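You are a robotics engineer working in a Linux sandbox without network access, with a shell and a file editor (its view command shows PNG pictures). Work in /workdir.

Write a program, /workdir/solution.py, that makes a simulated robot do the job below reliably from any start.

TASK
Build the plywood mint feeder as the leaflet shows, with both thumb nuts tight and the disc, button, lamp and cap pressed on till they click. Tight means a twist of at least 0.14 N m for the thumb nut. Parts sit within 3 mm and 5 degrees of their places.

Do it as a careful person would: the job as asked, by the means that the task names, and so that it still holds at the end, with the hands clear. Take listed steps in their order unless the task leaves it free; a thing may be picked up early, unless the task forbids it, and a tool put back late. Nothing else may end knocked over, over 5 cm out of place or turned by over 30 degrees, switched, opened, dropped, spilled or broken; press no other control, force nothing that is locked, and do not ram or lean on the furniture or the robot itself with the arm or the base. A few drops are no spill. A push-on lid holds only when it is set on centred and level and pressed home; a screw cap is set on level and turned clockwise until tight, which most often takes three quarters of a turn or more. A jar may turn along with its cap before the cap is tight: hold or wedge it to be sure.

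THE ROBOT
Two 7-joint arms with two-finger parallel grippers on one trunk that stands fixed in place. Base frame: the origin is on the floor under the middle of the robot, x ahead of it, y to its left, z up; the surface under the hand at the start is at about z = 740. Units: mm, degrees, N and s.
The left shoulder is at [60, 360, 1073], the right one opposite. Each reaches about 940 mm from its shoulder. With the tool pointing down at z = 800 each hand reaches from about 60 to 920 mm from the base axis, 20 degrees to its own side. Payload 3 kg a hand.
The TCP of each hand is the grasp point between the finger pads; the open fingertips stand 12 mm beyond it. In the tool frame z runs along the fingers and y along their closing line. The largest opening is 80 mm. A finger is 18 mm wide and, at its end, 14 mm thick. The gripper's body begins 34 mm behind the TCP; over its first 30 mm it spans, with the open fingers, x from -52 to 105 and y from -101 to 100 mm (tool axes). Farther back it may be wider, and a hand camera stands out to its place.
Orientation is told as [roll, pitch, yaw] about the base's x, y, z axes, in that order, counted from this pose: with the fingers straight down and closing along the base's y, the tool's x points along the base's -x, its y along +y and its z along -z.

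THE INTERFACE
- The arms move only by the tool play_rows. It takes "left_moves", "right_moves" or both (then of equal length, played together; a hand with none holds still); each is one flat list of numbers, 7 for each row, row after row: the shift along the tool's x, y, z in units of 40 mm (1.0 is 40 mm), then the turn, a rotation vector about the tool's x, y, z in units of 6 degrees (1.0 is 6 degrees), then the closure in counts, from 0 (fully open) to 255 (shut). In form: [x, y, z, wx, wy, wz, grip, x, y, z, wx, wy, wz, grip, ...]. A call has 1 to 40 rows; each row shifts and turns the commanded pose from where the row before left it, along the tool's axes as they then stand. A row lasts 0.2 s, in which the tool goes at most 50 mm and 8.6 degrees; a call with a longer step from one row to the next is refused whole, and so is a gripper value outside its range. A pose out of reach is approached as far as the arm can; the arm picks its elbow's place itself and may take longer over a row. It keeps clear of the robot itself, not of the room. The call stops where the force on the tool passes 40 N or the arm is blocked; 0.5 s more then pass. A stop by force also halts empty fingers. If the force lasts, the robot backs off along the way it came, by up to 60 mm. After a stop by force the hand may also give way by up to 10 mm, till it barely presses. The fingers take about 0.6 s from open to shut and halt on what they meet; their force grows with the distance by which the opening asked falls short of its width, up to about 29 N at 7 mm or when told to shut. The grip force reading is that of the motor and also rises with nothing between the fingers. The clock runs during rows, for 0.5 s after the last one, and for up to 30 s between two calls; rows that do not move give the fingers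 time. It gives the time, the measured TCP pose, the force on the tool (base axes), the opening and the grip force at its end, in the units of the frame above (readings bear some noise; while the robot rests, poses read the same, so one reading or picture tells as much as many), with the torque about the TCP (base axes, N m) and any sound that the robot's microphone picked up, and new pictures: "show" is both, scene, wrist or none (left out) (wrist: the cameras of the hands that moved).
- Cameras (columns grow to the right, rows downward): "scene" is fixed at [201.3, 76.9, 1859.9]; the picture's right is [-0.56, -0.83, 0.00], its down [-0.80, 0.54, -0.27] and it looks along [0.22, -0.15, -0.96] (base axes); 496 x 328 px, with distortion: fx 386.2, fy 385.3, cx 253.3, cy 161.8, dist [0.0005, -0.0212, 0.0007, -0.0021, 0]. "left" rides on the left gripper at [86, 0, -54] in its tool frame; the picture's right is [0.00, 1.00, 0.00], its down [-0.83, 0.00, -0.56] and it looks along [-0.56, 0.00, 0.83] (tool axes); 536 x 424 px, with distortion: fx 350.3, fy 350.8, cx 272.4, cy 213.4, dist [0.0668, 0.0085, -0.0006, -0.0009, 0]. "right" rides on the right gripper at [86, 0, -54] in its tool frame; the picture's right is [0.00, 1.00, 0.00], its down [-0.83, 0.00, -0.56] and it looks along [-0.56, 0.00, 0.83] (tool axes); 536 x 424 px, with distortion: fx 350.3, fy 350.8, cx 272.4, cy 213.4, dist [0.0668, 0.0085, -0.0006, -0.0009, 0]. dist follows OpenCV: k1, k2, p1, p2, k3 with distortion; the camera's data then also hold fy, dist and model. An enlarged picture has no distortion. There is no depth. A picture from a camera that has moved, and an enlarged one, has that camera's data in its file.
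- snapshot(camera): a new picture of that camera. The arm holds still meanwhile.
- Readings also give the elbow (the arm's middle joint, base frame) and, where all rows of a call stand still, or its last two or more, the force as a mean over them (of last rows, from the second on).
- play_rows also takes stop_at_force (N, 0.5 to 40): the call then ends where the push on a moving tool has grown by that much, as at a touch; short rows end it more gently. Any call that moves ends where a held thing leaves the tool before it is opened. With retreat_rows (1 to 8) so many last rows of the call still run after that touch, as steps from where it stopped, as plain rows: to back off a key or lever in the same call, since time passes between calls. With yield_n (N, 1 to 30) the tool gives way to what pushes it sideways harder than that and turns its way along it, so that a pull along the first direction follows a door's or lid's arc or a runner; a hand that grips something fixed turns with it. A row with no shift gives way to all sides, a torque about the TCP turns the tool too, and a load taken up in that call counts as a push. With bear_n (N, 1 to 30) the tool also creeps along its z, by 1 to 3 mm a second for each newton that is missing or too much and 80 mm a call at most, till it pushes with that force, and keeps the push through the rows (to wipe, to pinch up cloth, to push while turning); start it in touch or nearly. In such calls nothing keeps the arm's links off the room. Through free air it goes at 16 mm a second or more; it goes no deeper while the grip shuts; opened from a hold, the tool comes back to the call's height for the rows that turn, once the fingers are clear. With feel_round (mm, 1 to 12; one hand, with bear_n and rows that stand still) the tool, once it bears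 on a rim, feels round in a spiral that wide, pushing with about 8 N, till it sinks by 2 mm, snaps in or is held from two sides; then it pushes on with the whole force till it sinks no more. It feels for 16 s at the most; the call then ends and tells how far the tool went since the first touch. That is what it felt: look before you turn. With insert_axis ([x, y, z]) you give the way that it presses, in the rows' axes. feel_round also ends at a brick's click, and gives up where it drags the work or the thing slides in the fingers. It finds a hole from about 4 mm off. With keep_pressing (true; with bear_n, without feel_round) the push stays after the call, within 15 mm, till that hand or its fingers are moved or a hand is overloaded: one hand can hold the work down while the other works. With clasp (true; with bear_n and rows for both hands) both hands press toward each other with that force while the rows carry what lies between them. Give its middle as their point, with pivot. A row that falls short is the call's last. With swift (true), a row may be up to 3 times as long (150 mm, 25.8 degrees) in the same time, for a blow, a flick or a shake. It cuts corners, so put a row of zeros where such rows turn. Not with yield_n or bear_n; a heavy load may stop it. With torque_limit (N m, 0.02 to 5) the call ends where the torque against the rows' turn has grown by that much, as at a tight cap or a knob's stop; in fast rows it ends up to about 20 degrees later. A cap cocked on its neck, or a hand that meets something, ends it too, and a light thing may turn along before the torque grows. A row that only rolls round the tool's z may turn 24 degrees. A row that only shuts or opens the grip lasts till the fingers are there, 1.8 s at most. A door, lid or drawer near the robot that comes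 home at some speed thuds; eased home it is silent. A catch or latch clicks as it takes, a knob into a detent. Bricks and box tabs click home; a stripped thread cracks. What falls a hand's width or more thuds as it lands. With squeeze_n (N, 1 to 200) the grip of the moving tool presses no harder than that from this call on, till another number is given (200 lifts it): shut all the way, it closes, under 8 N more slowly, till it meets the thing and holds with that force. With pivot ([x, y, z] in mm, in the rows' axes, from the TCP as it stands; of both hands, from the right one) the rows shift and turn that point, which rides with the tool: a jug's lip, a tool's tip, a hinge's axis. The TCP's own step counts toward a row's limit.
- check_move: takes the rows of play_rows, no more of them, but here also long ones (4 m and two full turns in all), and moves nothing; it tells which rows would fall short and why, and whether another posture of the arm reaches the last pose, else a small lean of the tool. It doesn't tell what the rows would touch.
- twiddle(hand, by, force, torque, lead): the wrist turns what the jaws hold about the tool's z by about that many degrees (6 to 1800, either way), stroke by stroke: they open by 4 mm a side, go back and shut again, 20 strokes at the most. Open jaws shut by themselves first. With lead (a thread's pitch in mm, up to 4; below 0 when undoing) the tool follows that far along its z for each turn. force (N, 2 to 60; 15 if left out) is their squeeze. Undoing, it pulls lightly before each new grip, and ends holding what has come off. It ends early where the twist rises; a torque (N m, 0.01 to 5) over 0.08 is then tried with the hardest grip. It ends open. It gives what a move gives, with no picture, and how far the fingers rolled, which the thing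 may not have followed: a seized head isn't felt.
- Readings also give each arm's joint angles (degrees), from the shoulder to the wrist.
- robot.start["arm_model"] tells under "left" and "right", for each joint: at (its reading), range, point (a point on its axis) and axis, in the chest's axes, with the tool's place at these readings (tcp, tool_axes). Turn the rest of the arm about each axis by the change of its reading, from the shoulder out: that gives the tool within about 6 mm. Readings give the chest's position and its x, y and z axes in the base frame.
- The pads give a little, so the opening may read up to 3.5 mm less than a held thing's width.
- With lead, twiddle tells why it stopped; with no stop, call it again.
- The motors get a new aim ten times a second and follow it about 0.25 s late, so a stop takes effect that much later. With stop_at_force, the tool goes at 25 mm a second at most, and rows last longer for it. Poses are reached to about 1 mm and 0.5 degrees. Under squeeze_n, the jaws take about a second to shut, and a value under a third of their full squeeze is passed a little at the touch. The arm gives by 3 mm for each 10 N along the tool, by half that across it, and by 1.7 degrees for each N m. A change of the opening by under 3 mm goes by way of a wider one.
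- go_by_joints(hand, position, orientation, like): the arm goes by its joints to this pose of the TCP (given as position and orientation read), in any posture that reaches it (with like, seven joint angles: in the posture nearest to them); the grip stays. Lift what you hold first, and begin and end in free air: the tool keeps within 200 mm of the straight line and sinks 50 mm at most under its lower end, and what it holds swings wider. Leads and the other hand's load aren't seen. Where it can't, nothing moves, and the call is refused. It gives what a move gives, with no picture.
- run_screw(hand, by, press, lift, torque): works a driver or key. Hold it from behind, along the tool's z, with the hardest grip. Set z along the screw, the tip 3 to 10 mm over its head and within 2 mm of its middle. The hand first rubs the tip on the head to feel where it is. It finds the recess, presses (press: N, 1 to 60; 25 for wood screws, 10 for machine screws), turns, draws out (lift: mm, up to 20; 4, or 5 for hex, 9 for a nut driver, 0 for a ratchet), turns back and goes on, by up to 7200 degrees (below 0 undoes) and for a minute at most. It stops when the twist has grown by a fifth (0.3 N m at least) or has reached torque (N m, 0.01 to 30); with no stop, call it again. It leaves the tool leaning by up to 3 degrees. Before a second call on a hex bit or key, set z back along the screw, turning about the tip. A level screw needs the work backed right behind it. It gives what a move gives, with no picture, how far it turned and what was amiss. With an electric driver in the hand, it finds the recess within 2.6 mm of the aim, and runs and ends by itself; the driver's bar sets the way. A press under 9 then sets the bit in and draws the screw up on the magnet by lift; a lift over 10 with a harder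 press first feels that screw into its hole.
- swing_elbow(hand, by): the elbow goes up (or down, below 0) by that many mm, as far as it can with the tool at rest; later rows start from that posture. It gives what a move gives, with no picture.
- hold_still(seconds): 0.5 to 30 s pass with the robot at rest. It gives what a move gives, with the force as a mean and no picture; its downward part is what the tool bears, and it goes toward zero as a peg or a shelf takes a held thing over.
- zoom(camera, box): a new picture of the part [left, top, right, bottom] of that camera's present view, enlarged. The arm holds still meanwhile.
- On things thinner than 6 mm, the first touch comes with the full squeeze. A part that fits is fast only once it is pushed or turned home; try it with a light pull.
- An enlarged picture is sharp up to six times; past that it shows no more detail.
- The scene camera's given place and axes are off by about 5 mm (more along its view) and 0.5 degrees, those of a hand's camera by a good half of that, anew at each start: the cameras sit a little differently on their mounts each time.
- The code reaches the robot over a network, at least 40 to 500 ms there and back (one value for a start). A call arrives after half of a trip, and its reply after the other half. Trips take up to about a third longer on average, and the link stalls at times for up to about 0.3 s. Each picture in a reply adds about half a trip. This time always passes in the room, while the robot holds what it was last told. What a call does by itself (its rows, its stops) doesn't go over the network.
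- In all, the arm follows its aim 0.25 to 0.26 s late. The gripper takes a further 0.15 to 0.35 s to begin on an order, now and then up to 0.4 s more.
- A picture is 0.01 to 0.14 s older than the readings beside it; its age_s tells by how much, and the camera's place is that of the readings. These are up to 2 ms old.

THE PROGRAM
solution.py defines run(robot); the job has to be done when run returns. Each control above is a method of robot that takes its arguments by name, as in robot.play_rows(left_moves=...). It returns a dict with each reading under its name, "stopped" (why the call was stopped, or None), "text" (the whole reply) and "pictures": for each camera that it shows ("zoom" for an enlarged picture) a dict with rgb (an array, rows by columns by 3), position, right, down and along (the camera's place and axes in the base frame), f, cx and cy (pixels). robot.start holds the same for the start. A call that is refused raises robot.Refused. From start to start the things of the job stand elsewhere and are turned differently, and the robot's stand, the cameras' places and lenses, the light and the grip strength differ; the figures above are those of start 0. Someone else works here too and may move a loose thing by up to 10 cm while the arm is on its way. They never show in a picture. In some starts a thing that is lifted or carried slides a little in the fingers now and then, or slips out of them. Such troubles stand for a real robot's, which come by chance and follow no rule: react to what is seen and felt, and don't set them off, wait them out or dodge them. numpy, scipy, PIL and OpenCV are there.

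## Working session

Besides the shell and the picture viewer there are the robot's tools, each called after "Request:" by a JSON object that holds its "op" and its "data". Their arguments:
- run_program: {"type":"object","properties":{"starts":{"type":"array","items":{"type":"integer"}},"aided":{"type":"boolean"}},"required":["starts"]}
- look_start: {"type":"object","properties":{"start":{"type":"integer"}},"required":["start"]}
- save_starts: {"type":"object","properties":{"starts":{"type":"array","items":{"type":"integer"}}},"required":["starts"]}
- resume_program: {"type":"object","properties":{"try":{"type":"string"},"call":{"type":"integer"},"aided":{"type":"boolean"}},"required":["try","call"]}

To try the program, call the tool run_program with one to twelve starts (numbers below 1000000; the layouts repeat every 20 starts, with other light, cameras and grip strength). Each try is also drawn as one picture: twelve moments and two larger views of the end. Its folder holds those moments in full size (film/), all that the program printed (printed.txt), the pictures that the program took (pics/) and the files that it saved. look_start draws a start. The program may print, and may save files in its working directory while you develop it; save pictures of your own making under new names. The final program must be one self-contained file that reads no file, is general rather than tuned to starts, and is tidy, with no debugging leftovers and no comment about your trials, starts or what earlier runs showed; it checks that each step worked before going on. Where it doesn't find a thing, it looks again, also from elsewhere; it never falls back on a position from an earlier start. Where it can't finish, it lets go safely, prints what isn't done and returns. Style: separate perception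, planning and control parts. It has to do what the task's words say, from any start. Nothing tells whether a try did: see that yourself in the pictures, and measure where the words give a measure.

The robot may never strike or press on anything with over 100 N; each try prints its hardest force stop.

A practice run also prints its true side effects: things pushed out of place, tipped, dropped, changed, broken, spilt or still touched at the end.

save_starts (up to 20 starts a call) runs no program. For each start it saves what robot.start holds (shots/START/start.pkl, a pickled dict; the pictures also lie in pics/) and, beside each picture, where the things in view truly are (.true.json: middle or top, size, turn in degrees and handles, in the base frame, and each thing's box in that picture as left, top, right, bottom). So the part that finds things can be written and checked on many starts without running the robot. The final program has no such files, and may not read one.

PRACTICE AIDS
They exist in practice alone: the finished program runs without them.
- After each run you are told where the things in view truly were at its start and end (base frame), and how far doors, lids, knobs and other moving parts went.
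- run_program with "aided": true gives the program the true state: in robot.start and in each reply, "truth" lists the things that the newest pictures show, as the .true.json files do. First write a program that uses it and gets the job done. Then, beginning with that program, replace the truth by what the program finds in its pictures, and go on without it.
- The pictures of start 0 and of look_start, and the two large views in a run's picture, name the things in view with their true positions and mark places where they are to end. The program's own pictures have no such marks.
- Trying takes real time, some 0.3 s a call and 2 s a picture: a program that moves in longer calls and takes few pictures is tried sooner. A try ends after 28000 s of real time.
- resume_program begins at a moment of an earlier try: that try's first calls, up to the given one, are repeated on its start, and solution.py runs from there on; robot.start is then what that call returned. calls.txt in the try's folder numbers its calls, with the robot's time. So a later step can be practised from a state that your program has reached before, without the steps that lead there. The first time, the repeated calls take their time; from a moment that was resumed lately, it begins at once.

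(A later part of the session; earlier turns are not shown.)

```bash
cd /workdir && ls -la . src
```

```text
.:
total 216
drwxr-xr-x  9 agent agent  4096 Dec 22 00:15 .
drwxr-xr-x 22 root  root   4096 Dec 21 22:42 ..
drwxr-xr-x  2 agent agent  4096 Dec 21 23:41 __pycache__
-rw-r--r--  1 agent agent 39374 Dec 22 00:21 core.py
-rw-r--r--  1 agent agent  2567 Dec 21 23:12 core0.py
-rw-r--r--  1 agent agent  1228 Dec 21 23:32 dbg.py
-rw-r--r--  1 agent agent  1217 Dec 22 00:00 e1.py
-rw-r--r--  1 agent agent   744 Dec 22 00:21 e2.py
-rw-r--r--  1 agent agent  7156 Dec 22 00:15 exp0.py
-rw-r--r--  1 agent agent  2712 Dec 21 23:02 lib0.py
-rw-r--r--  1 agent agent  2992 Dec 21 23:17 meas.py
-rw-r--r--  1 agent agent   267 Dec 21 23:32 mk.py
-rw-r--r--  1 agent agent   815 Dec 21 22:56 mont.py
-rw-r--r--  1 agent agent  1519 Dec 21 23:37 o1.txt
-rw-r--r--  1 agent agent   823 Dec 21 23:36 o2.txt
drwxr-xr-x  2 agent agent  4096 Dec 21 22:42 pics
drwxr-xr-x 33 agent agent  4096 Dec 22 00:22 runs
drwxr-xr-x 22 agent agent  4096 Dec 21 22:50 shots
-rw-r--r--  1 agent agent 47278 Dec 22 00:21 solution.py
drwxr-xr-x  2 agent agent  4096 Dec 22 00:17 src
drwxr-xr-x  3 agent agent  4096 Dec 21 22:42 start0
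-rw-r--r--  1 agent agent  1690 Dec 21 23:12 t1.py
-rw-r--r--  1 agent agent  1525 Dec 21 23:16 t2.py
-rw-r--r--  1 agent agent   798 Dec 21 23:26 t3.py
-rw-r--r--  1 agent agent  1570 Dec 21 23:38 t4.py
-rw-r--r--  1 agent agent   749 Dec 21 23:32 t5.py
-rw-r--r--  1 agent agent   675 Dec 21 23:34 t6.py
-rw-r--r--  1 agent agent  5248 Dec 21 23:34 t7.py
-rw-r--r--  1 agent agent   836 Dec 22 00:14 t8.py
-rw-r--r--  1 agent agent   370 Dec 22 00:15 t9.py
drwxr-xr-x  2 agent agent  4096 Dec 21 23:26 v

src:
total 56
drwxr-xr-x 2 agent agent  4096 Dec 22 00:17 .
drwxr-xr-x 9 agent agent  4096 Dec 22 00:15 ..
-rw-r--r-- 1 agent agent  7420 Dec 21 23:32 a_geometry.py
-rw-r--r-- 1 agent agent  6653 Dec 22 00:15 b_models.py
-rw-r--r-- 1 agent agent 12305 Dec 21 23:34 c_perception.py
-rw-r--r-- 1 agent agent  9478 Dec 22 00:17 e_planning.py
-rw-r--r-- 1 agent agent  3518 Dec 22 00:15 f_control.py
```

```bash
cd /workdir && cat src/a_geometry.py src/b_models.py
```

```text
"""Builds the plywood mint feeder of the leaflet with a two-armed robot.

The file has five parts: geometry, models of the parts, perception, planning and control,
followed by the steps of the leaflet.  Units are mm, degrees and N.  A pose is a 4 x 4 matrix.
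"""
import itertools

import cv2
import numpy as np
from scipy.optimize import least_squares
from scipy.spatial import cKDTree
from scipy.spatial.transform import Rotation

# ======================================================================================
# Geometry
# ======================================================================================

inv = np.linalg.inv
norm = np.linalg.norm
UP = np.array([0.0, 0.0, 1.0])


def pose(x=0.0, y=0.0, z=0.0, yaw=0.0, pitch=0.0, roll=0.0):
    T = np.eye(4)
    T[:3, :3] = Rotation.from_euler("xyz", [roll, pitch, yaw], degrees=True).as_matrix()
    T[:3, 3] = x, y, z
    return T


def frame(origin, axes):
    T = np.eye(4)
    T[:3, :3] = Rotation.from_matrix(axes).as_matrix()
    T[:3, 3] = origin
    return T


def twist(v):
    """The pose made of a shift and a rotation vector."""
    T = np.eye(4)
    T[:3, :3] = Rotation.from_rotvec(v[3:6], degrees=True).as_matrix()
    T[:3, 3] = v[:3]
    return T


def untwist(T):
    return np.r_[T[:3, 3], Rotation.from_matrix(T[:3, :3]).as_rotvec(degrees=True)]


def apply(T, points):
    return np.asarray(points) @ T[:3, :3].T + T[:3, 3]


def shifted(T, by):
    T = T.copy()
    T[:3, 3] += by
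    return T


def unit(v):
    return v / np.maximum(norm(v, axis=-1, keepdims=True), 1e-9)


def wrap(angle, period=360.0):
    return (angle + period / 2) % period - period / 2


def yaw_of(T):
    return np.degrees(np.arctan2(T[1, 0], T[0, 0]))


def tilt_of(T):
    return np.degrees(np.arccos(np.clip(T[2, 2], -1, 1)))


def circle(diameter, x=0.0, y=0.0):
    n = int(np.clip(9 * np.sqrt(diameter / 2), 12, 64))
    a = np.arange(n) * 2 * np.pi / n
    r = diameter / 2 * (1 + (np.pi / n) ** 2 / 3)
    return np.c_[x + r * np.cos(a), y + r * np.sin(a)]


def box(length, width, x=0.0, y=0.0, corner=0.0):
    points = []
    for k, (sx, sy) in enumerate([(1, 1), (-1, 1), (-1, -1), (1, -1)]):
        for a in np.radians(90 * k + (np.arange(5) * 22.5 if corner else np.zeros(1))):
            points.append([x + sx * (length / 2 - corner) + corner * np.cos(a),
                           y + sy * (width / 2 - corner) + corner * np.sin(a)])
    return np.array(points)


def mirrored(half):
    """The outline whose right half, from the bottom to the top, is given."""
    half = np.array(half, float)
    return np.vstack([half, half[::-1] * [-1, 1]])


class Solid:
    """A prism: an outline with holes, drawn out from low to high along z of its own frame."""

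    def __init__(self, outline, low, high, face, side=None, holes=(), at=np.eye(4), exact=True):
        self.low, self.high, self.at, self.exact = low, high, at, exact
        self.face, self.side = face, side or face
        self.loops = [outline] + [hole[::-1] for hole in holes]
        self.start = np.vstack(self.loops)
        run = np.vstack([np.roll(loop, -1, 0) - loop for loop in self.loops])
        self.length = norm(run, axis=1)
        self.along = unit(run)
        self.normal = self.along[:, ::-1] * [1, -1]
        first = np.cumsum([0] + [len(loop) for loop in self.loops])
        self.before = np.concatenate([np.roll(np.arange(a, b), 1) for a, b in zip(first, first[1:])])
        self.crease = (self.along * self.along[self.before]).sum(1) < 0.8
        self.bounds = np.array([[*outline.min(0), low], [*outline.max(0), high]])

    def cast(self, origin, rays, limit):
        """Which rays hit before their limit, how far away, on which normal, and whether on a side."""
        rays = np.where(abs(rays) < 1e-7, 1e-7, rays)
        a, b = (self.bounds[0] - origin) / rays, (self.bounds[1] - origin) / rays
        near, far = np.minimum(a, b), np.maximum(a, b)
        enter, leave = near.max(1), far.min(1)
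        index = np.flatnonzero((enter < leave) & (leave > 0) & (enter < limit))
        flat = rays[index, :2].astype(np.float32)
        near, far = near[index, 2:], far[index, 2:]
        slope = flat @ np.float32(self.normal.T)
        slope[slope == 0] = 1e-9
        offset = self.start - origin[:2]
        t = np.float32((offset * self.normal).sum(1)) / slope
        s = t * (flat @ np.float32(self.along.T)) - np.float32((offset * self.along).sum(1))
        crosses = (s >= 0) & (s < self.length)
        beyond = crosses & (t > near)
        on_face = (beyond.sum(1) % 2 == 1) & (near[:, 0] > 0)
        t = np.where(beyond & (slope < 0) & (t < far) & (t > 0), t, np.inf)
        wall = t.argmin(1)
        depth = np.where(on_face, near[:, 0], t.min(1))
        normal = np.c_[self.normal[wall] * ~on_face[:, None], -np.sign(rays[index, 2]) * on_face]
        hit = depth < limit[index]
        return index[hit], depth[hit], normal[hit], ~on_face[hit]

    def rim(self, step):
        """Evenly spaced points of the loops, and the wall on which each lies."""
        ends = np.cumsum(self.length)
        s = np.arange(step / 2, ends[-1], step) if ends[-1] > step else np.zeros(1)
        wall = np.searchsorted(ends, s)
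        return self.start[wall] + self.along[wall] * (s - ends[wall] + self.length[wall])[:, None], wall

    def edges(self, eye, step):
        """Points and directions of the edges and outlines that face an eye."""
        facing = ((eye[:2] - self.start) * self.normal).sum(1) > 0
        xy, wall = self.rim(step)
        points, directions = [], []
        for z, open_to_eye in ((self.low, eye[2] < self.low), (self.high, eye[2] > self.high)):
            keep = facing[wall] | open_to_eye
            points.append(np.c_[xy, np.full(len(xy), z)][keep])
            directions.append(np.c_[self.along[wall], np.zeros(len(xy))][keep])
        upright = self.start[(facing != facing[self.before]) | (facing & self.crease)]
        for z in np.arange(self.low + step / 2, self.high - step / 4, step):
            points.append(np.c_[upright, np.full(len(upright), z)])
            directions.append(np.tile(UP, (len(upright), 1)))
        return np.vstack(points), np.vstack(directions)

    def surface(self, step):
        """Points all over the surface, their normals, and whether they lie on a side."""
        low, high = self.bounds
        xs, ys, zs = (np.linspace(a, b, 2 * max(1, round((b - a) / step)) + 1)[1::2] for a, b in zip(low, high))
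        grid = np.array(list(itertools.product(xs, ys)))
        above = np.r_[high[:2] + 1, high[2] + 1e5]
        grid = grid[self.cast(above, np.c_[grid, np.full(len(grid), high[2])] - above, np.full(len(grid), 1 + 1e-7))[0]]
        xy, wall = self.rim(step)
        points = [np.c_[grid, np.full(len(grid), z)] for z in (self.low, self.high)]
        normals = [np.tile(sign * UP, (len(grid), 1)) for sign in (-1, 1)]
        points += [np.c_[xy, np.full(len(xy), z)] for z in zs]
        normals += [np.c_[self.normal[wall], np.zeros(len(xy))]] * len(zs)
        points = np.vstack(points)
        return points, np.vstack(normals), np.arange(len(points)) >= 2 * len(grid)

    def cloud(self, step):
        """Points on the surface and on its rims."""
        xy = np.vstack([self.rim(step / 2)[0], self.start[self.crease]])
        return np.vstack([self.surface(step)[0]] + [np.c_[xy, np.full(len(xy), z)] for z in (self.low, self.high)])


# ======================================================================================
# Models of the parts, of the fixtures and of the hand
# ======================================================================================

# Colours of level surfaces once a picture is balanced on the table, and the share that upright ones keep.
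COLOURS = {
    "table": ((68, 86, 104), 0.5),
    "wood": ((170, 132, 82), 0.4),
    "cut": ((62, 42, 28), 0.5),
    "white": ((165, 155, 142), 0.6),
    "paper": ((150, 135, 115), 1.0),
    "clear": ((110, 122, 128), 0.85),
    "black": ((28, 28, 28), 0.5),
    "grey": ((72, 72, 72), 0.45),
    "rack": ((48, 47, 48), 0.45),
    "steel": ((140, 133, 122), 0.55),
    "brass": ((150, 108, 36), 0.4),
    "blue": ((52, 60, 112), 0.45),
    "circuit": ((24, 62, 34), 0.5),
    "red": ((160, 38, 28), 0.6),
    "green": ((44, 120, 50), 0.6),
    "orange": ((182, 92, 28), 0.5),
    "hand": ((25, 25, 25), 0.8),
}
MATERIAL = {name: k for k, name in enumerate(COLOURS)}
ALONG_X = frame((0, 0, 0), [[0, 0, 1], [1, 0, 0], [0, 1, 0]])
ALONG_Y = frame((0, 0, 0), [[1, 0, 0], [0, 0, -1], [0, 1, 0]])
LEAN = 27
SLOTS = [(x, y) for x in (-1, 1) for y in (-1, 1)]
PINS = [(30 * x, 13.5 * y) for x, y in SLOTS]
STUDS = [(26, -57), (26, 57)]


def ring(outer, inner, low, high, material, x=0.0, y=0.0, exact=True):
    holes = [circle(inner, x, y)] if inner else []
    return Solid(circle(outer, x, y), low, high, material, holes=holes, exact=exact)


def block(length, width, low, high, material, x=0.0, y=0.0, exact=True):
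    return Solid(box(length, width, x, y), low, high, material, exact=exact)


def plywood(outline, low, high, holes=(), at=np.eye(4)):
    return Solid(outline, low, high, "wood", "cut", holes, at)


def base_solids():
    slots = [box(6.4, 20.4, 50 * x, 36 * y) for x, y in SLOTS]
    return [plywood(box(210, 150, corner=6), 0, 7, slots),
            plywood(box(210, 150, corner=6), 7, 12, slots + [circle(53.1, -10, -36), box(27.6, 49.7, -78, 0)]),
            *[ring(6, 0, 12, 17, "brass", x, y + 34, False) for x, y in PINS],
            *[ring(2.6, 0, 17, 22, "brass", x, y + 34, False) for x, y in PINS]]


def deck_solids():
    holes = [box(6.4, 16.4, 50 * x, 32 * y) for x, y in SLOTS]
    holes += [circle(15.4, -10, 0), circle(24.5, -10, -36), circle(16.6, 73, -22), circle(16.6, 73, 22)]
    return [plywood(box(180, 144, corner=6), 0, 6, holes),
            ring(26.8, 17.7, 6, 6.3, "red", 73, -22), ring(26.8, 17.7, 6, 6.3, "green", 73, 22),
            *[ring(4.7, 0, 6, 45.2, "steel", x, y) for x, y in STUDS]]


def wall_solids():
    half = [(26, 9), (26, 0), (46, 0), (46, 9), (67, 9), (67, 86), (65, 88), (59, 88), (57.3, 86), (57.3, 73),
            (50.8, 73), (50.8, 86), (49, 88), (17, 88), (15.3, 86), (15.3, 70)]
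    return [plywood(mirrored(half), -3, 3, [circle(30, 0, 40.5)], ALONG_X),
            *[block(5, 15, 88, 94, "wood", 0, y, False) for y in (-32, 32)]]


def brace_solids():
    half = [(46.75, 0), (46.75, 15), (53.25, 15), (53.25, 0), (65, 0), (65, 30)]
    return [plywood(mirrored(half), -3, 3, at=ALONG_Y)]


def plate_solids():
    half = [(46.5, -21), (46.5, -15), (62, -15), (62, 15), (46.5, 15), (46.5, 21)]
    return [plywood(mirrored(half), 0, 6, [box(41, 21)])]


def board_solids():
    return [Solid(box(68, 46), 0, 1.6, "circuit", holes=[circle(3.2, x, y) for x, y in PINS]),
            block(15.8, 11.8, 1.6, 12, "steel", -28, 0), block(33.9, 8.5, 1.6, 5.6, "black", 10.1, -7.2),
            *[block(45.8, 2.6, 1.6, 9.8, "black", 2.2, y) for y in (-21, 21)]]


def knob_solids(colour):
    return [ring(15.1, 0, 0, 18, "black"), ring(19.1, 0, 18, 21.5, "steel")] + {
        "red": [ring(16.2, 0, 21.5, 31.2, colour)],
        "green": [ring(16.2, 0, 21.5, 27.6, colour), ring(10, 0, 27.6, 32, colour, exact=False)]}[colour]


SOLIDS = {
    "base": base_solids(),
    "deck": deck_solids(),
    "wall": wall_solids(),
    "brace": brace_solids(),
    "plate": plate_solids(),
    "board": board_solids(),
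    "button": knob_solids("red"),
    "lamp": knob_solids("green"),
    "dish": [ring(51.8, 0, 0, 3.2, "white"), ring(51.8, 45.9, 3.2, 20.1, "white")],
    "battery": [block(26, 45, 0, 16.5, "black", 0, 1.5), block(26, 8.6, 16.5, 16.6, "white", 0, -16.7),
                block(20, 3, 5, 12.5, "steel", 0, -22.5, False)],
    "servo": [block(39.4, 19.6, 0, 37.6, "blue"), block(53.9, 18.9, 27, 29.1, "blue"),
              ring(12.6, 0, 37.6, 42, "blue", -10), ring(5.6, 0, 42, 52.4, "brass", -10)],
    "disc": [plywood(circle(103.9), 0, 5, [circle(23.7, 36)]), ring(21.9, 0, 5, 16.9, "white")],
    "spacer": [ring(12.9, 5.8, 0, 25, "black")],
    "bridge": [plywood(box(40, 138, corner=3), 0, 6, [circle(28.7)] + [circle(5.7, 0, y) for _, y in STUDS])],
    "nut": [ring(12, 5.7, 0, 4, "brass", exact=False), ring(19.6, 5.7, 4, 14, "brass")],
    "tube": [ring(27.9, 25, 0, 85, "clear"), ring(34.9, 27.9, 24.4, 29.2, "white")],
    "cap": [ring(33.9, 0, 0, 11.9, "orange")],
    "leaflet": [Solid(box(3, 420, 1.5), 0, 300, "paper", at=pose(z=1, pitch=LEAN)), block(190, 420, 0, 2, "paper", 95)],
    "wall rack": [Solid(box(84, 119, corner=3), 0, 12, "rack")],
    "brace rack": [Solid(box(145, 74, corner=4), 0, 12, "rack")],
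    "holder": [Solid(box(74, 124, corner=3), 0, 30, "grey",
                     holes=[box(21.5, 41.5, 0, 25), circle(17, -22, -35), circle(17, 22, -35)]),
               block(70, 120, 0, 3, "black", exact=False), block(74, 90, 0, 5, "grey", 0, -107),
               *[ring(5, 0, 5, 13, "grey", 22 * x, -110 + 21 * y, False) for x, y in SLOTS]],
}


class Thing:
    """A part or a fixture, and where it is believed to be."""

    clouds = {}

    def __init__(self, kind, T, solids=None):
        self.kind, self.T = kind, T
        self.solids = solids or SOLIDS[kind]
        self.radius = max(norm(abs(solid.bounds).max(0)) + norm(solid.at[:3, 3]) for solid in self.solids)

    @property
    def shape(self):
        """Points on the surface, in the thing's own frame."""
        if self.kind not in self.clouds:
            self.clouds[self.kind] = np.vstack([apply(solid.at, solid.cloud(4.0)) for solid in self.solids])
        return self.clouds[self.kind]

    @property
    def cloud(self):
        return apply(self.T, self.shape)


def hand_model(tool, width):
    """The fingers, for what they hide from the hand's camera."""
    solids = []
    for sign in (-1, 1):
        solids.append(block(19, 15, -7, 12.5, "hand", 0, sign * (width / 2 + 7), False))
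        solids.append(block(23, 28, -40, -5, "hand", 0, sign * (width / 2 + 13.5), False))
    return Thing("hand", tool, solids)
```

```bash
cd /workdir && cat src/c_perception.py
```

```text
# ======================================================================================
# Perception: pictures, edge fitting and camera calibration
# ======================================================================================

DOWN = np.diag([-1.0, 1.0, -1.0, 1.0])
ALBEDO = np.array([colour for colour, _ in COLOURS.values()], float)
UPRIGHT = np.array([share for _, share in COLOURS.values()])


def tool_pose(reply, side):
    roll, pitch, yaw = reply[side + "_orientation"]
    return pose(*reply[side + "_position"], yaw, pitch, roll) @ DOWN


def picture_pose(picture):
    return frame(picture["position"], np.c_[picture["right"], picture["down"], picture["along"]])


class Camera:
    """A hand camera: its mount as told, and what calibration adds to it."""

    def __init__(self, start, side):
        self.lens = start["pictures"][side]
        tool = tool_pose(start, side)
        seen = inv(tool) @ picture_pose(self.lens)
        self.mount = frame((86, 0, -54), seen[:3, :3])
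        self.offset = tool[:3, :3] @ (seen[:3, 3] - self.mount[:3, 3])
        self.error = np.zeros(6)
        self.gain = np.ones(3)


class View:
    """A picture without distortion, together with the hand that took it."""

    def __init__(self, picture, camera, width):
        self.camera, self.width = camera, width
        self.focus = np.array([picture["f"], picture.get("fy", picture["f"])])
        self.centre = np.array([picture["cx"], picture["cy"]])
        self.raw = np.float32(picture["rgb"])
        self.size = np.array(self.raw.shape[1::-1])
        if "dist" in picture:
            matrix = np.vstack([np.c_[np.diag(self.focus), self.centre], UP])
            maps = cv2.initUndistortRectifyMap(matrix, np.array(picture["dist"]), None, matrix,
                                               tuple(self.size), cv2.CV_32FC1)
            self.raw = cv2.remap(self.raw, *maps, cv2.INTER_CUBIC, borderMode=cv2.BORDER_REPLICATE)
        self.smooth = cv2.GaussianBlur(self.raw, (0, 0), 0.8)
        self.told = shifted(picture_pose(picture), -camera.offset)
        self.tool = self.told @ inv(camera.mount)

    @property
    def T(self):
        return self.told @ twist(self.camera.error)

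    def project(self, points):
        local = apply(inv(self.T), points)
        return local[..., :2] / np.maximum(local[..., 2:], 1e-3) * self.focus + self.centre

    def rays(self, pixels):
        """Rays of unit depth."""
        return np.c_[(pixels - self.centre) / self.focus, np.ones(len(pixels))] @ self.T[:3, :3].T

    def inside(self, pixels, margin=0.0):
        return ((pixels >= margin) & (pixels <= self.size - 1 - margin)).all(-1)

    def colours(self, pixels):
        pixels = np.float32(pixels)
        return self.camera.gain * cv2.remap(self.smooth, pixels[..., 0], pixels[..., 1], cv2.INTER_LINEAR,
                                            borderMode=cv2.BORDER_REPLICATE)

    def render(self, pixels, things):
        """Depth, material, colour and index of the thing that the models show at these pixels."""
        eye, rays = self.T[:3, 3], self.rays(pixels)
        depth = np.full(len(rays), 1e4)
        material = np.zeros(len(rays), int)
        level = np.ones(len(rays))
        owner = np.full(len(rays), -1)
        directions = unit(rays)
        for k, thing in enumerate([*things, hand_model(self.tool, self.width)]):
            to = thing.T[:3, 3] - eye
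            near = np.flatnonzero(to @ to - (directions @ to) ** 2 < thing.radius ** 2)
            for solid in thing.solids if len(near) else ():
                T = thing.T @ solid.at
                index, far, normal, side = solid.cast(apply(inv(T), eye), rays[near] @ T[:3, :3], depth[near])
                index = near[index]
                depth[index], owner[index], level[index] = far, k, np.clip(normal @ T[2, :3], 0, 1)
                material[index] = np.where(side, MATERIAL[solid.side], MATERIAL[solid.face])
        colour = ALBEDO[material] * (UPRIGHT[material] + (1 - UPRIGHT[material]) * level)[:, None]
        return depth, material, colour, owner


class Edges:
    """The edges that a thing should show in a view, and how the picture responds across each."""

    STEP = 0.5

    def __init__(self, view, thing, others, reach):
        self.view = view
        eye = view.T[:3, 3]
        scale = view.focus[0] / norm(thing.T[:3, 3] - eye)
        points, directions = [], []
        for solid in thing.solids:
            if solid.exact:
                step = max(4 / scale, thing.radius / 60)
                p, d = solid.edges(apply(inv(thing.T @ solid.at), eye), step)
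                points.append(apply(solid.at, p))
                directions.append(d @ solid.at[:3, :3].T)
        points, directions = np.vstack(points), np.vstack(directions)
        world = apply(thing.T, points)
        pixels = view.project(world)
        along = view.project(apply(thing.T, points + 0.1 * directions)) - pixels
        keep = view.inside(pixels, 4) & (norm(along, axis=1) > 0.015 * scale)
        points, world, pixels, across = points[keep], world[keep], pixels[keep], unit(along[keep])[:, ::-1] * [1, -1]
        depth = apply(inv(view.T), world)[:, 2]
        sides = np.vstack([pixels + k * across for k in (-1.3, 1.3, -0.2, 0.2)])
        far, material, colour, _ = (a.reshape(4, len(pixels), *a.shape[1:])
                                    for a in view.render(sides, [thing, *others]))
        weights, contrast = self.telling_colour(colour[0], colour[1])
        keep = ((far[2:].max(0) > depth - 0.7) & (far[2:].min(0) < depth + 0.7 + 2 / scale)
                & (material != MATERIAL["hand"]).all(0) & (contrast > 1.6))
        self.points, self.pixels, self.across = points[keep], pixels[keep], across[keep]
        self.materials = material[:2, keep].T
        self.weight = np.minimum(contrast[keep] / 6, 1)
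        self.scale = view.focus[0] / depth[keep]
        self.half = int(min(reach * scale + 3, 120) / self.STEP)
        self.response = self.respond(weights[keep]) if keep.any() else np.zeros((0, 2 * self.half + 1))

    @staticmethod
    def telling_colour(first, second):
        """The mix of channels that tells two colours apart whatever the shade, and how well it does."""
        spread = 16 * np.eye(3) + sum(0.04 * c[:, :, None] * c[:, None] + 0.001 * (c ** 2)[:, :, None] * np.eye(3)
                                      for c in (first, second))
        weights = np.linalg.solve(spread, (second - first)[..., None])[..., 0]
        contrast = (weights * (second - first)).sum(1)
        return weights / np.maximum(contrast, 1e-6)[:, None], np.sqrt(contrast)

    def respond(self, weights):
        s = np.arange(-self.half - 2, self.half + 3) * self.STEP
        line = self.pixels[:, None] + self.across[:, None] * s[:, None]
        profile = (self.view.colours(line) * weights[:, None]).sum(2)
        return (profile[:, 4:] - profile[:, :-4]) * self.view.inside(line[:, 2:-2], 1)

    def offsets(self, T):
        """How far across each edge the model moves if the thing is at T, in pixels."""
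        return ((self.view.project(apply(T, self.points)) - self.pixels) * self.across).sum(1)

    def support(self, offsets, blur):
        """How well the picture shows edges at each row of offsets."""
        peaks = np.float32(np.clip(self.response / 0.3, 0, 1.5) ** 0.7)
        width = blur * np.median(self.scale) / self.STEP
        if width > 0.7:
            peaks = cv2.dilate(peaks, np.ones((1, 2 * int(width / 2) + 1)))
            peaks = cv2.GaussianBlur(peaks, (2 * int(2 * width) + 1, 1), width / 1.5)
        column = np.clip(np.rint(offsets / self.STEP).astype(int) + self.half, 0, 2 * self.half)
        return peaks[np.arange(len(peaks)), column] @ self.weight

    def nearest(self, offsets, window):
        """The offsets of the edges found within a window round those given, and which were found."""
        s = (np.arange(2 * self.half + 1) - self.half) * self.STEP
        r = self.response
        peak = np.zeros(r.shape, bool)
        peak[:, 1:-1] = (r[:, 1:-1] >= r[:, :-2]) & (r[:, 1:-1] > r[:, 2:]) & (r[:, 1:-1] > 0.09)
        away = (s - offsets[:, None]) / window[:, None]
        merit = np.where(peak & (abs(away) < 1), r * (1 - 0.6 * away ** 2), 0)
        row, k = np.arange(len(r)), np.clip(merit.argmax(1), 1, len(s) - 2)
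        a, b, c = r[row, k - 1], r[row, k], r[row, k + 1]
        return s[k] + self.STEP * np.clip(0.5 * (a - c) / np.minimum(a - 2 * b + c, -1e-6), -1, 1), merit.max(1) > 0


def fit(thing, views, others, spread, about=None):
    """Moves a thing to where its edges are seen and returns the share of them that were found.

    The spread tells how far it may be off in the six directions of the frame called about.
    """
    spread = np.maximum(np.array(spread, float), 1e-3)
    about = frame(thing.T[:3, 3], np.eye(3)) if about is None else about
    local = inv(about) @ thing.T
    lever = np.r_[1, 1, 1, np.radians([thing.radius + norm(local[:3, 3])] * 3)]
    chance = np.random.default_rng(0)
    x, quality = np.zeros(6), 0.0
    doubt = min(2.5 * norm(spread * lever), 30.0)

    def placed(v):
        return about @ twist(v) @ local

    for reach in [r for r in (doubt, doubt / 2, doubt / 5) if r > 1.2] + [1.2, 0.6]:
        thing.T = placed(x)
        sets = [e for e in (Edges(view, thing, others, reach) for view in views) if len(e.points) > 4]
        if not sets:
            return 0.0
        slopes = [np.stack([e.offsets(placed(x + 0.01 * d)) * 100 for d in np.eye(6)], 1) for e in sets]
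        step = np.zeros(6)
        for share in (1, 0.4, 0.15) if reach > 0.6 else ():
            tries = step + chance.normal(size=(700, 6)) * spread * share * min(1.2, 2 * reach / doubt)
            tries[0] = step
            merit = sum(e.support(tries @ J.T, reach * share / 8) for e, J in zip(sets, slopes))
            merit = merit / sum(e.weight.sum() for e in sets) - 0.006 * (((x + tries) / spread) ** 2).sum(1)
            step = tries[merit.argmax()]
        for window in (0.6, 0.4, 0.3):
            A, b = np.diag(spread ** -2), -x / spread ** 2
            found = 0.0
            for e, J in zip(sets, slopes):
                limit = np.maximum(window * e.scale, 1.5 + window)
                seen, ok = e.nearest(J @ step, limit)
                noise = np.maximum(0.05 * e.scale, 0.35)
                w = e.weight * ok / (noise ** 2 + (seen - J @ step) ** 2) * min(0.3, 60 / len(J))
                A, b = A + J.T @ (J * w[:, None]), b + J.T @ (seen * w)
                found += e.weight @ (ok & (abs(seen - J @ step) < np.maximum(0.3 * e.scale, 1.0)))
            step = np.linalg.solve(A, b)
        x = x + step
        quality = found / sum(e.weight.sum() for e in sets)
    thing.T = placed(x)
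    return quality


def calibrate(sightings, world):
    """Finds the cameras' errors together with the poses of level things that they saw from several sides."""
    cameras = list({view.camera: 0 for _, view in sightings})
    things = list({thing: 0 for thing, _ in sightings})
    poses = [thing.T for thing in things]
    x = np.r_[np.ravel([camera.error for camera in cameras]), np.zeros(4 * len(things))]
    prior = np.r_[np.tile([4, 4, 8, 0.4, 0.4, 0.4], len(cameras)), np.tile([20, 20, 10, 20], len(things))]

    def misfit(v):
        for k, camera in enumerate(cameras):
            camera.error = v[6 * k:6 * k + 6]
        for thing, T, (dx, dy, dz, turn) in zip(things, poses, v[6 * len(cameras):].reshape(-1, 4)):
            thing.T = shifted(T, (dx, dy, dz)) @ pose(yaw=turn)
        return np.concatenate([((e.offsets(thing.T) - seen) * e.weight)[ok] for thing, e, seen, ok in matches]
                              + [v / prior])

    for alone in (True, False):
        matches = []
        for thing, view in sightings:
            copy, others = Thing(thing.kind, thing.T), [other for other in world if other is not thing]
            if not alone or fit(copy, [view], others, (3, 3, 4, 0.3, 0.3, 1)) > 0.4:
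                e = Edges(view, copy, others, 0.6)
                matches.append((thing, e, *e.nearest(np.zeros(len(e.points)), np.maximum(0.4 * e.scale, 1.5))))
        x = least_squares(misfit, x, loss="soft_l1", f_scale=0.3, x_scale=prior).x
    return np.median(abs(misfit(x)))
```

```bash
cd /workdir && cat src/e_planning.py src/f_control.py
```

```text
# ======================================================================================
# Planning
# ======================================================================================

SIGN = {"left": 1, "right": -1}
HOVER = 60.0
TABLE_GAP = 1.0


def shoulder(side):
    return np.array([60.0, 360.0 * SIGN[side], 1073.0])


def heading(T, side):
    """The hand's turn about the vertical, counted so that it stays within the wrist's range, and its lean."""
    _, _, z, w = Rotation.from_matrix((T @ DOWN)[:3, :3]).as_quat()
    yaw = np.degrees(2 * np.arctan2(z, w))
    x, y, _ = T[:3, 3] - 207 * T[:3, 2] - shoulder(side)
    middle = np.degrees(np.arctan2(y, x)) - 45 * SIGN[side]
    return np.r_[middle + wrap(yaw - middle), untwist(pose(yaw=-yaw) @ T @ DOWN)[3:5]]


def line(start, goal, side, step=45.0, turn=8.0):
    """Poses, one for each row, on the straight way between two poses, with a gentle start and end."""
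    a, b = (np.r_[T[:3, 3], heading(T, side)] for T in (start, goal))
    n = max(norm((b - a)[:3]) / step, (abs(b[3] - a[3]) + norm((b - a)[4:])) / turn)
    shares = np.r_[0.4, np.ones(max(0, int(np.ceil(n - 0.8)))), 0.4] if n > 0.4 else np.ones(1)
    between = a + np.outer(np.cumsum(shares) / shares.sum(), b - a)
    return [pose(*v[:4]) @ twist([0, 0, 0, v[4], v[5], 0]) @ DOWN for v in between]


def posture(T, side):
    """Wrist and forearm of an arm with its elbow up, and its strain: 0 at ease, over 1 out of reach."""
    flange = T[:3, 3] - 207 * T[:3, 2] - shoulder(side)
    back = unit(-flange * [1, 1, 0])
    for _ in range(3):
        back = unit(back - (back @ T[:3, 2]) * T[:3, 2])
        wrist = flange + 88 * back
        span = np.clip(norm(wrist), 100, 718)
        out = unit(wrist)
        along = (span ** 2 + 326.6 ** 2 - 392.7 ** 2) / (2 * span)
        elbow = along * out + np.sqrt(max(326.6 ** 2 - along ** 2, 0)) * unit(UP - out[2] * out)
        straight = unit(wrist - elbow)
        ahead = unit(out * [1, 1, 0])
        forearm = 0.978 * straight - 0.21 * unit(ahead - (ahead @ straight) * straight)
        back = -forearm
    back = unit(wrist - flange)
    bend = np.degrees(np.arccos(np.clip(forearm @ T[:3, 2], -1, 1))) * np.sign(0.05 - back @ ahead)
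    roll = SIGN[side] * np.degrees(np.arctan2(back @ T[:3, 1], back @ T[:3, 0]))
    strain = max(0, (260 - norm(wrist)) / 42, (norm(wrist) - 660) / 45, (35 - bend) / 22, (bend - 140) / 25,
                 (abs(wrap(roll + 45)) - 125) / 27)
    return wrist + shoulder(side), forearm, strain


def hand_boxes(width):
    """Boxes (x, y and the front z in the tool's frame) that enclose the hand, each going back for ever."""
    w = width / 2
    fingers = [(-9, 9, w, w + 14, 12), (-10, 10, w, w + 20, -4), (-11, 11, w, w + 26, -14)]
    body = [(-21, 21, -101, 101, -34), (-52, 0, -18, 18, -43), (70, 106, -14, 14, -46), (0, 106, -14, 14, -70),
            (-46, 46, -46, 46, -90), (-88, 88, -88, 88, -115)]
    return np.array(fingers + [(a, b, -d, -c, z) for a, b, c, d, z in fingers] + body, np.float32)


def clearance(tool, boxes, points, far=30.0):
    """The least distance between the boxes on a tool and the points, as far as it matters."""
    local = np.float32(apply(inv(tool), points))
    least = far
    for x0, x1, y0, y1, z in boxes:
        p = local[local[:, 2] < z + least]
        if len(p):
            dx = np.maximum(np.maximum(x0 - p[:, 0], p[:, 0] - x1), 0)
            dy = np.maximum(np.maximum(y0 - p[:, 1], p[:, 1] - y1), 0)
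            least = min(least, np.sqrt((dx ** 2 + dy ** 2 + np.maximum(p[:, 2] - z, 0) ** 2).min()))
        if least == 0:
            break
    return least


def lowest(tool, boxes):
    x, y, z = tool[2, :3]
    return tool[2, 3] + ((boxes[:, :2] * x).min(1) + (boxes[:, 2:4] * y).min(1) + boxes[:, 4] * z).min()


class Surroundings:
    """What the hand must not touch: the table and some things on it."""

    def __init__(self, things, table):
        self.table = table
        self.points = np.vstack([np.zeros((0, 3))] + [thing.cloud for thing in things])
        self.points = self.points[self.points[:, 2] > table + 1]

    def near(self, point):
        """Only what a hand that works at this point could meet."""
        part = Surroundings([], self.table)
        radius = norm(self.points[:, :2] - point[:2], axis=1)
        height = self.points[:, 2] - self.table
        part.points = self.points[radius < np.minimum(140 + 1.5 * height, 330)]
        return part

    def room(self, tool, width):
        """The clearance of the hand, or 0 where it is too near the table."""
        boxes = hand_boxes(width)
        if min(lowest(tool, boxes[:6]) - TABLE_GAP, lowest(tool, boxes[6:]) - 4) < self.table:
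            return 0.0
        return clearance(tool, boxes, self.points, 8.0)

    def reach_cost(self, tool, side):
        """The price of an arm's way down to a pose; endless if it cannot, or if its forearm would touch."""
        wrist, forearm, strain = posture(tool, side)
        strain = max(strain, *(posture(tool @ pose(z=-back), side)[2] for back in (HOVER, 2 * HOVER)))
        to = self.points[self.points[:, 2] > wrist[2] - 70] - wrist
        apart = norm(to - np.clip(to @ forearm, -300, 0)[:, None] * forearm, axis=1)
        if strain > 1 or (apart < 70).any():
            return np.inf
        return 2 * strain + max(0, -SIGN[side] * tool[1, 3] - 100) / 100


class Grip:
    """A way to hold a part: the tool's pose in the part's frame, and the width between the pads."""

    def __init__(self, T, width, cost):
        self.T, self.width, self.cost = T, width, cost


ANY_WAY = range(0, 360, 15)
# For each part: the middle of the grip, the headings of the closing line, the width and a price.
HOLDS = {
    "dish": [((0, 0, 13), ANY_WAY, 51.8, 0)],
    "battery": [((0, 1.5, 11.5), [0], 26, 0)],
    "board": [((-1, 0, 1.5), [0], 70, 0), ((0, 0, 4), [90], 46, 1), ((-28, 0, 9.5), [0], 15.8, 2),
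              ((-28, 0, 7), [90], 11.8, 2)],
    "wall": [((0, 0, 63), [0], 6, 0), ((0, -32, 78), [0], 6, 1), ((0, 32, 78), [0], 6, 1)],
    "brace": [((x, 0, 22), [90], 6, abs(x) / 30) for x in (-25, 0, 25)],
    "plate": [*[((x, 0, 4), [90], 42.2, abs(x) / 30) for x in (-25, 0, 25)],
              *[((x, 0, 4), [0], 41.5, 2) for x in (-41.25, 41.25)]],
    "servo": [((0, 0, 34.5), [90], 19.6, 0), ((0, 0, 28), [0], 54, 3)],
    "deck": [((x, y, 30), [np.degrees(np.arctan2(y, x)) + turn], 4.7, abs(turn) / 20)
             for x, y in STUDS for turn in (-20, 0, 20)],
    "button": [((0, 0, 28), ANY_WAY, 16.2, 0)],
    "lamp": [((0, 0, 26), ANY_WAY, 16.2, 0)],
    "disc": [((0, 0, 13), ANY_WAY, 21.9, 0)],
    "spacer": [((0, 0, 18), ANY_WAY, 12.9, 0)],
    "bridge": [*[((0, y, 4), [0], 40.1, abs(y) / 30) for y in (-25, 0, 25)],
               *[((0, y, 4), [90], 58, 1.5) for y in (-40, 40)]],
    "nut": [((0, 0, 9), ANY_WAY, 19.6, 0)],
    "tube": [((0, 0, 68), ANY_WAY, 27.9, 0)],
    "cap": [((0, 0, 7), ANY_WAY, 33.9, 0)],
}


def grips(kind, tilts):
    """The grips on a part that lean by these angles and leave the fingers clear of it."""
    shape = Thing(kind, np.eye(4)).shape
    found = []
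    for middle, headings, width, price in HOLDS[kind]:
        for turn, tilt, depth in itertools.product({(h + d) % 360 for h in headings for d in (90, 270)},
                                                   tilts, (3, 6, 8.5)):
            T = pose(*middle, turn, tilt) @ DOWN @ pose(z=-depth)
            if clearance(T, hand_boxes(width + 1), shape, 1.0) > 0.2:
                found.append(Grip(T, width, price + abs(tilt) / 8 + (depth - 3) / 10))
    return sorted(found, key=lambda grip: grip.cost)


class Transfer:
    """A plan: one hand takes a part by a grip, with its fingers so wide open, and brings it to a goal."""

    def __init__(self, side, grip, gap, goal, cost):
        self.side, self.grip, self.gap, self.goal, self.cost = side, grip, gap, goal, cost


def room_cost(room):
    return 4 / room if room >= 1 else np.inf


def takings(thing, candidates, around):
    """The ways to take a part where it is, as transfers without a goal."""
    near = around.near(thing.T[:3, 3])
    for grip in candidates:
        tool = thing.T @ grip.T
        if abs(tool[2, 1]) > 0.13 or tool[2, 2] > -0.4:
            continue
        reach = {side: near.reach_cost(tool, side) for side in SIGN}
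        if min(reach.values()) == np.inf:
            continue
        cost, gap = min((room_cost(near.room(tool, gap)) + 4 / (gap - grip.width), gap)
                        for gap in {min(grip.width + extra, 80) for extra in (5, 12)})
        for side in SIGN:
            if cost + reach[side] < np.inf:
                yield Transfer(side, grip, gap, None, grip.cost + cost + reach[side])


def transfers(thing, goals, candidates, around):
    """The ways to bring a part to one of the goals, the best first."""
    near = around.near(goals[0][:3, 3])
    found, known = [], {}
    for taking, goal in itertools.product(takings(thing, candidates, around), goals):
        tool = goal @ taking.grip.T
        key = taking.side, taking.grip.width, *np.round(tool[:3].ravel(), 1)
        if key not in known:
            known[key] = near.reach_cost(tool, taking.side) + room_cost(near.room(tool, taking.grip.width + 5))
        if known[key] < np.inf:
            found.append(Transfer(taking.side, taking.grip, taking.gap, goal, taking.cost + known[key]))
    return sorted(found, key=lambda transfer: transfer.cost)


# ======================================================================================
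# Control
# ======================================================================================

class Hand:
    """One arm with its gripper and its camera."""

    def __init__(self, robot, side, readings):
        self.robot, self.side, self.readings = robot, side, readings
        self.camera = Camera(readings, side)
        self.closure = 0
        self.bias = np.zeros(3)

    def reading(self, name):
        return np.array(self.readings[f"{self.side}_{name}"])

    @property
    def tool(self):
        return shifted(tool_pose(self.readings, self.side), self.bias)

    @property
    def width(self):
        return float(self.reading("width"))

    def rows(self, path):
        steps = [untwist(inv(a) @ b) for a, b in zip([self.tool] + path, path)]
        return [[*map(float, v / [40, 40, 40, 6, 6, 6]), self.closure] for v in steps]

    def send(self, rows, **options):
        for first in range(0, len(rows), 40):
            moves = [number for row in rows[first:first + 40] for number in row]
            reply = self.robot.play_rows(**{self.side + "_moves": moves}, **options)
            self.readings.update(reply)
            if reply["stopped"]:
                break
        return reply

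    def route(self, goals, step=45.0):
        goals = [self.tool, *goals]
        return [T for a, b in zip(goals, goals[1:]) for T in line(a, b, self.side, step)]

    def move(self, *goals, step=45.0, **options):
        return self.send(self.rows(self.route(goals, step)), **options)

    def wait(self, rows=2, **options):
        return self.send([[0.0] * 6 + [self.closure]] * rows, **options)

    def settle(self, goal, point=(0, 0, 0), within=0.25, turned=0.2, tries=6):
        """Corrects the pose till a point of the tool is sideways where the goal wants it."""
        for _ in range(tries):
            off = apply(self.tool, point) - apply(goal, point)
            if norm(off[:2]) < within and abs(off[2]) < 1.5 and norm(untwist(inv(goal) @ self.tool)[3:]) < turned:
                return True
            self.move(goal)
        return False

    def open(self, width):
        self.closure = int(np.clip(round(255 * (1 - width / 80)), 0, 255))
        return self.wait(1)

    def shut(self, **options):
        self.closure = 255
        return self.wait(1, **options)

    def view(self, picture):
        view = View(picture, self.camera, self.width)
        self.bias += 0.3 * (view.tool[:3, 3] - self.tool[:3, 3])
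        return view

    def look(self, points=None):
        """A picture, enlarged to the part of the view that holds these points."""
        lens = self.camera.lens
        size = np.array(lens["rgb"].shape[1::-1], float)
        if points is not None:
            local = apply(inv(self.tool @ self.camera.mount @ twist(self.camera.error)), points)
            pixels = np.clip(local[:, :2] / np.maximum(local[:, 2:], 1) * lens["f"] + [lens["cx"], lens["cy"]], 0, size)
            half = size / 2 * max(((np.ptp(pixels, axis=0) + 24) / size).max(), 1 / 5)
            if half[0] < 0.45 * size[0]:
                centre = np.clip((pixels.min(0) + pixels.max(0)) / 2, half, size - 1 - half)
                corners = [float(v) for v in (*(centre - half), *(centre + half))]
                return self.view(self.robot.zoom(camera=self.side, box=corners)["pictures"]["zoom"])
        return self.view(self.robot.snapshot(camera=self.side)["pictures"][self.side])
```

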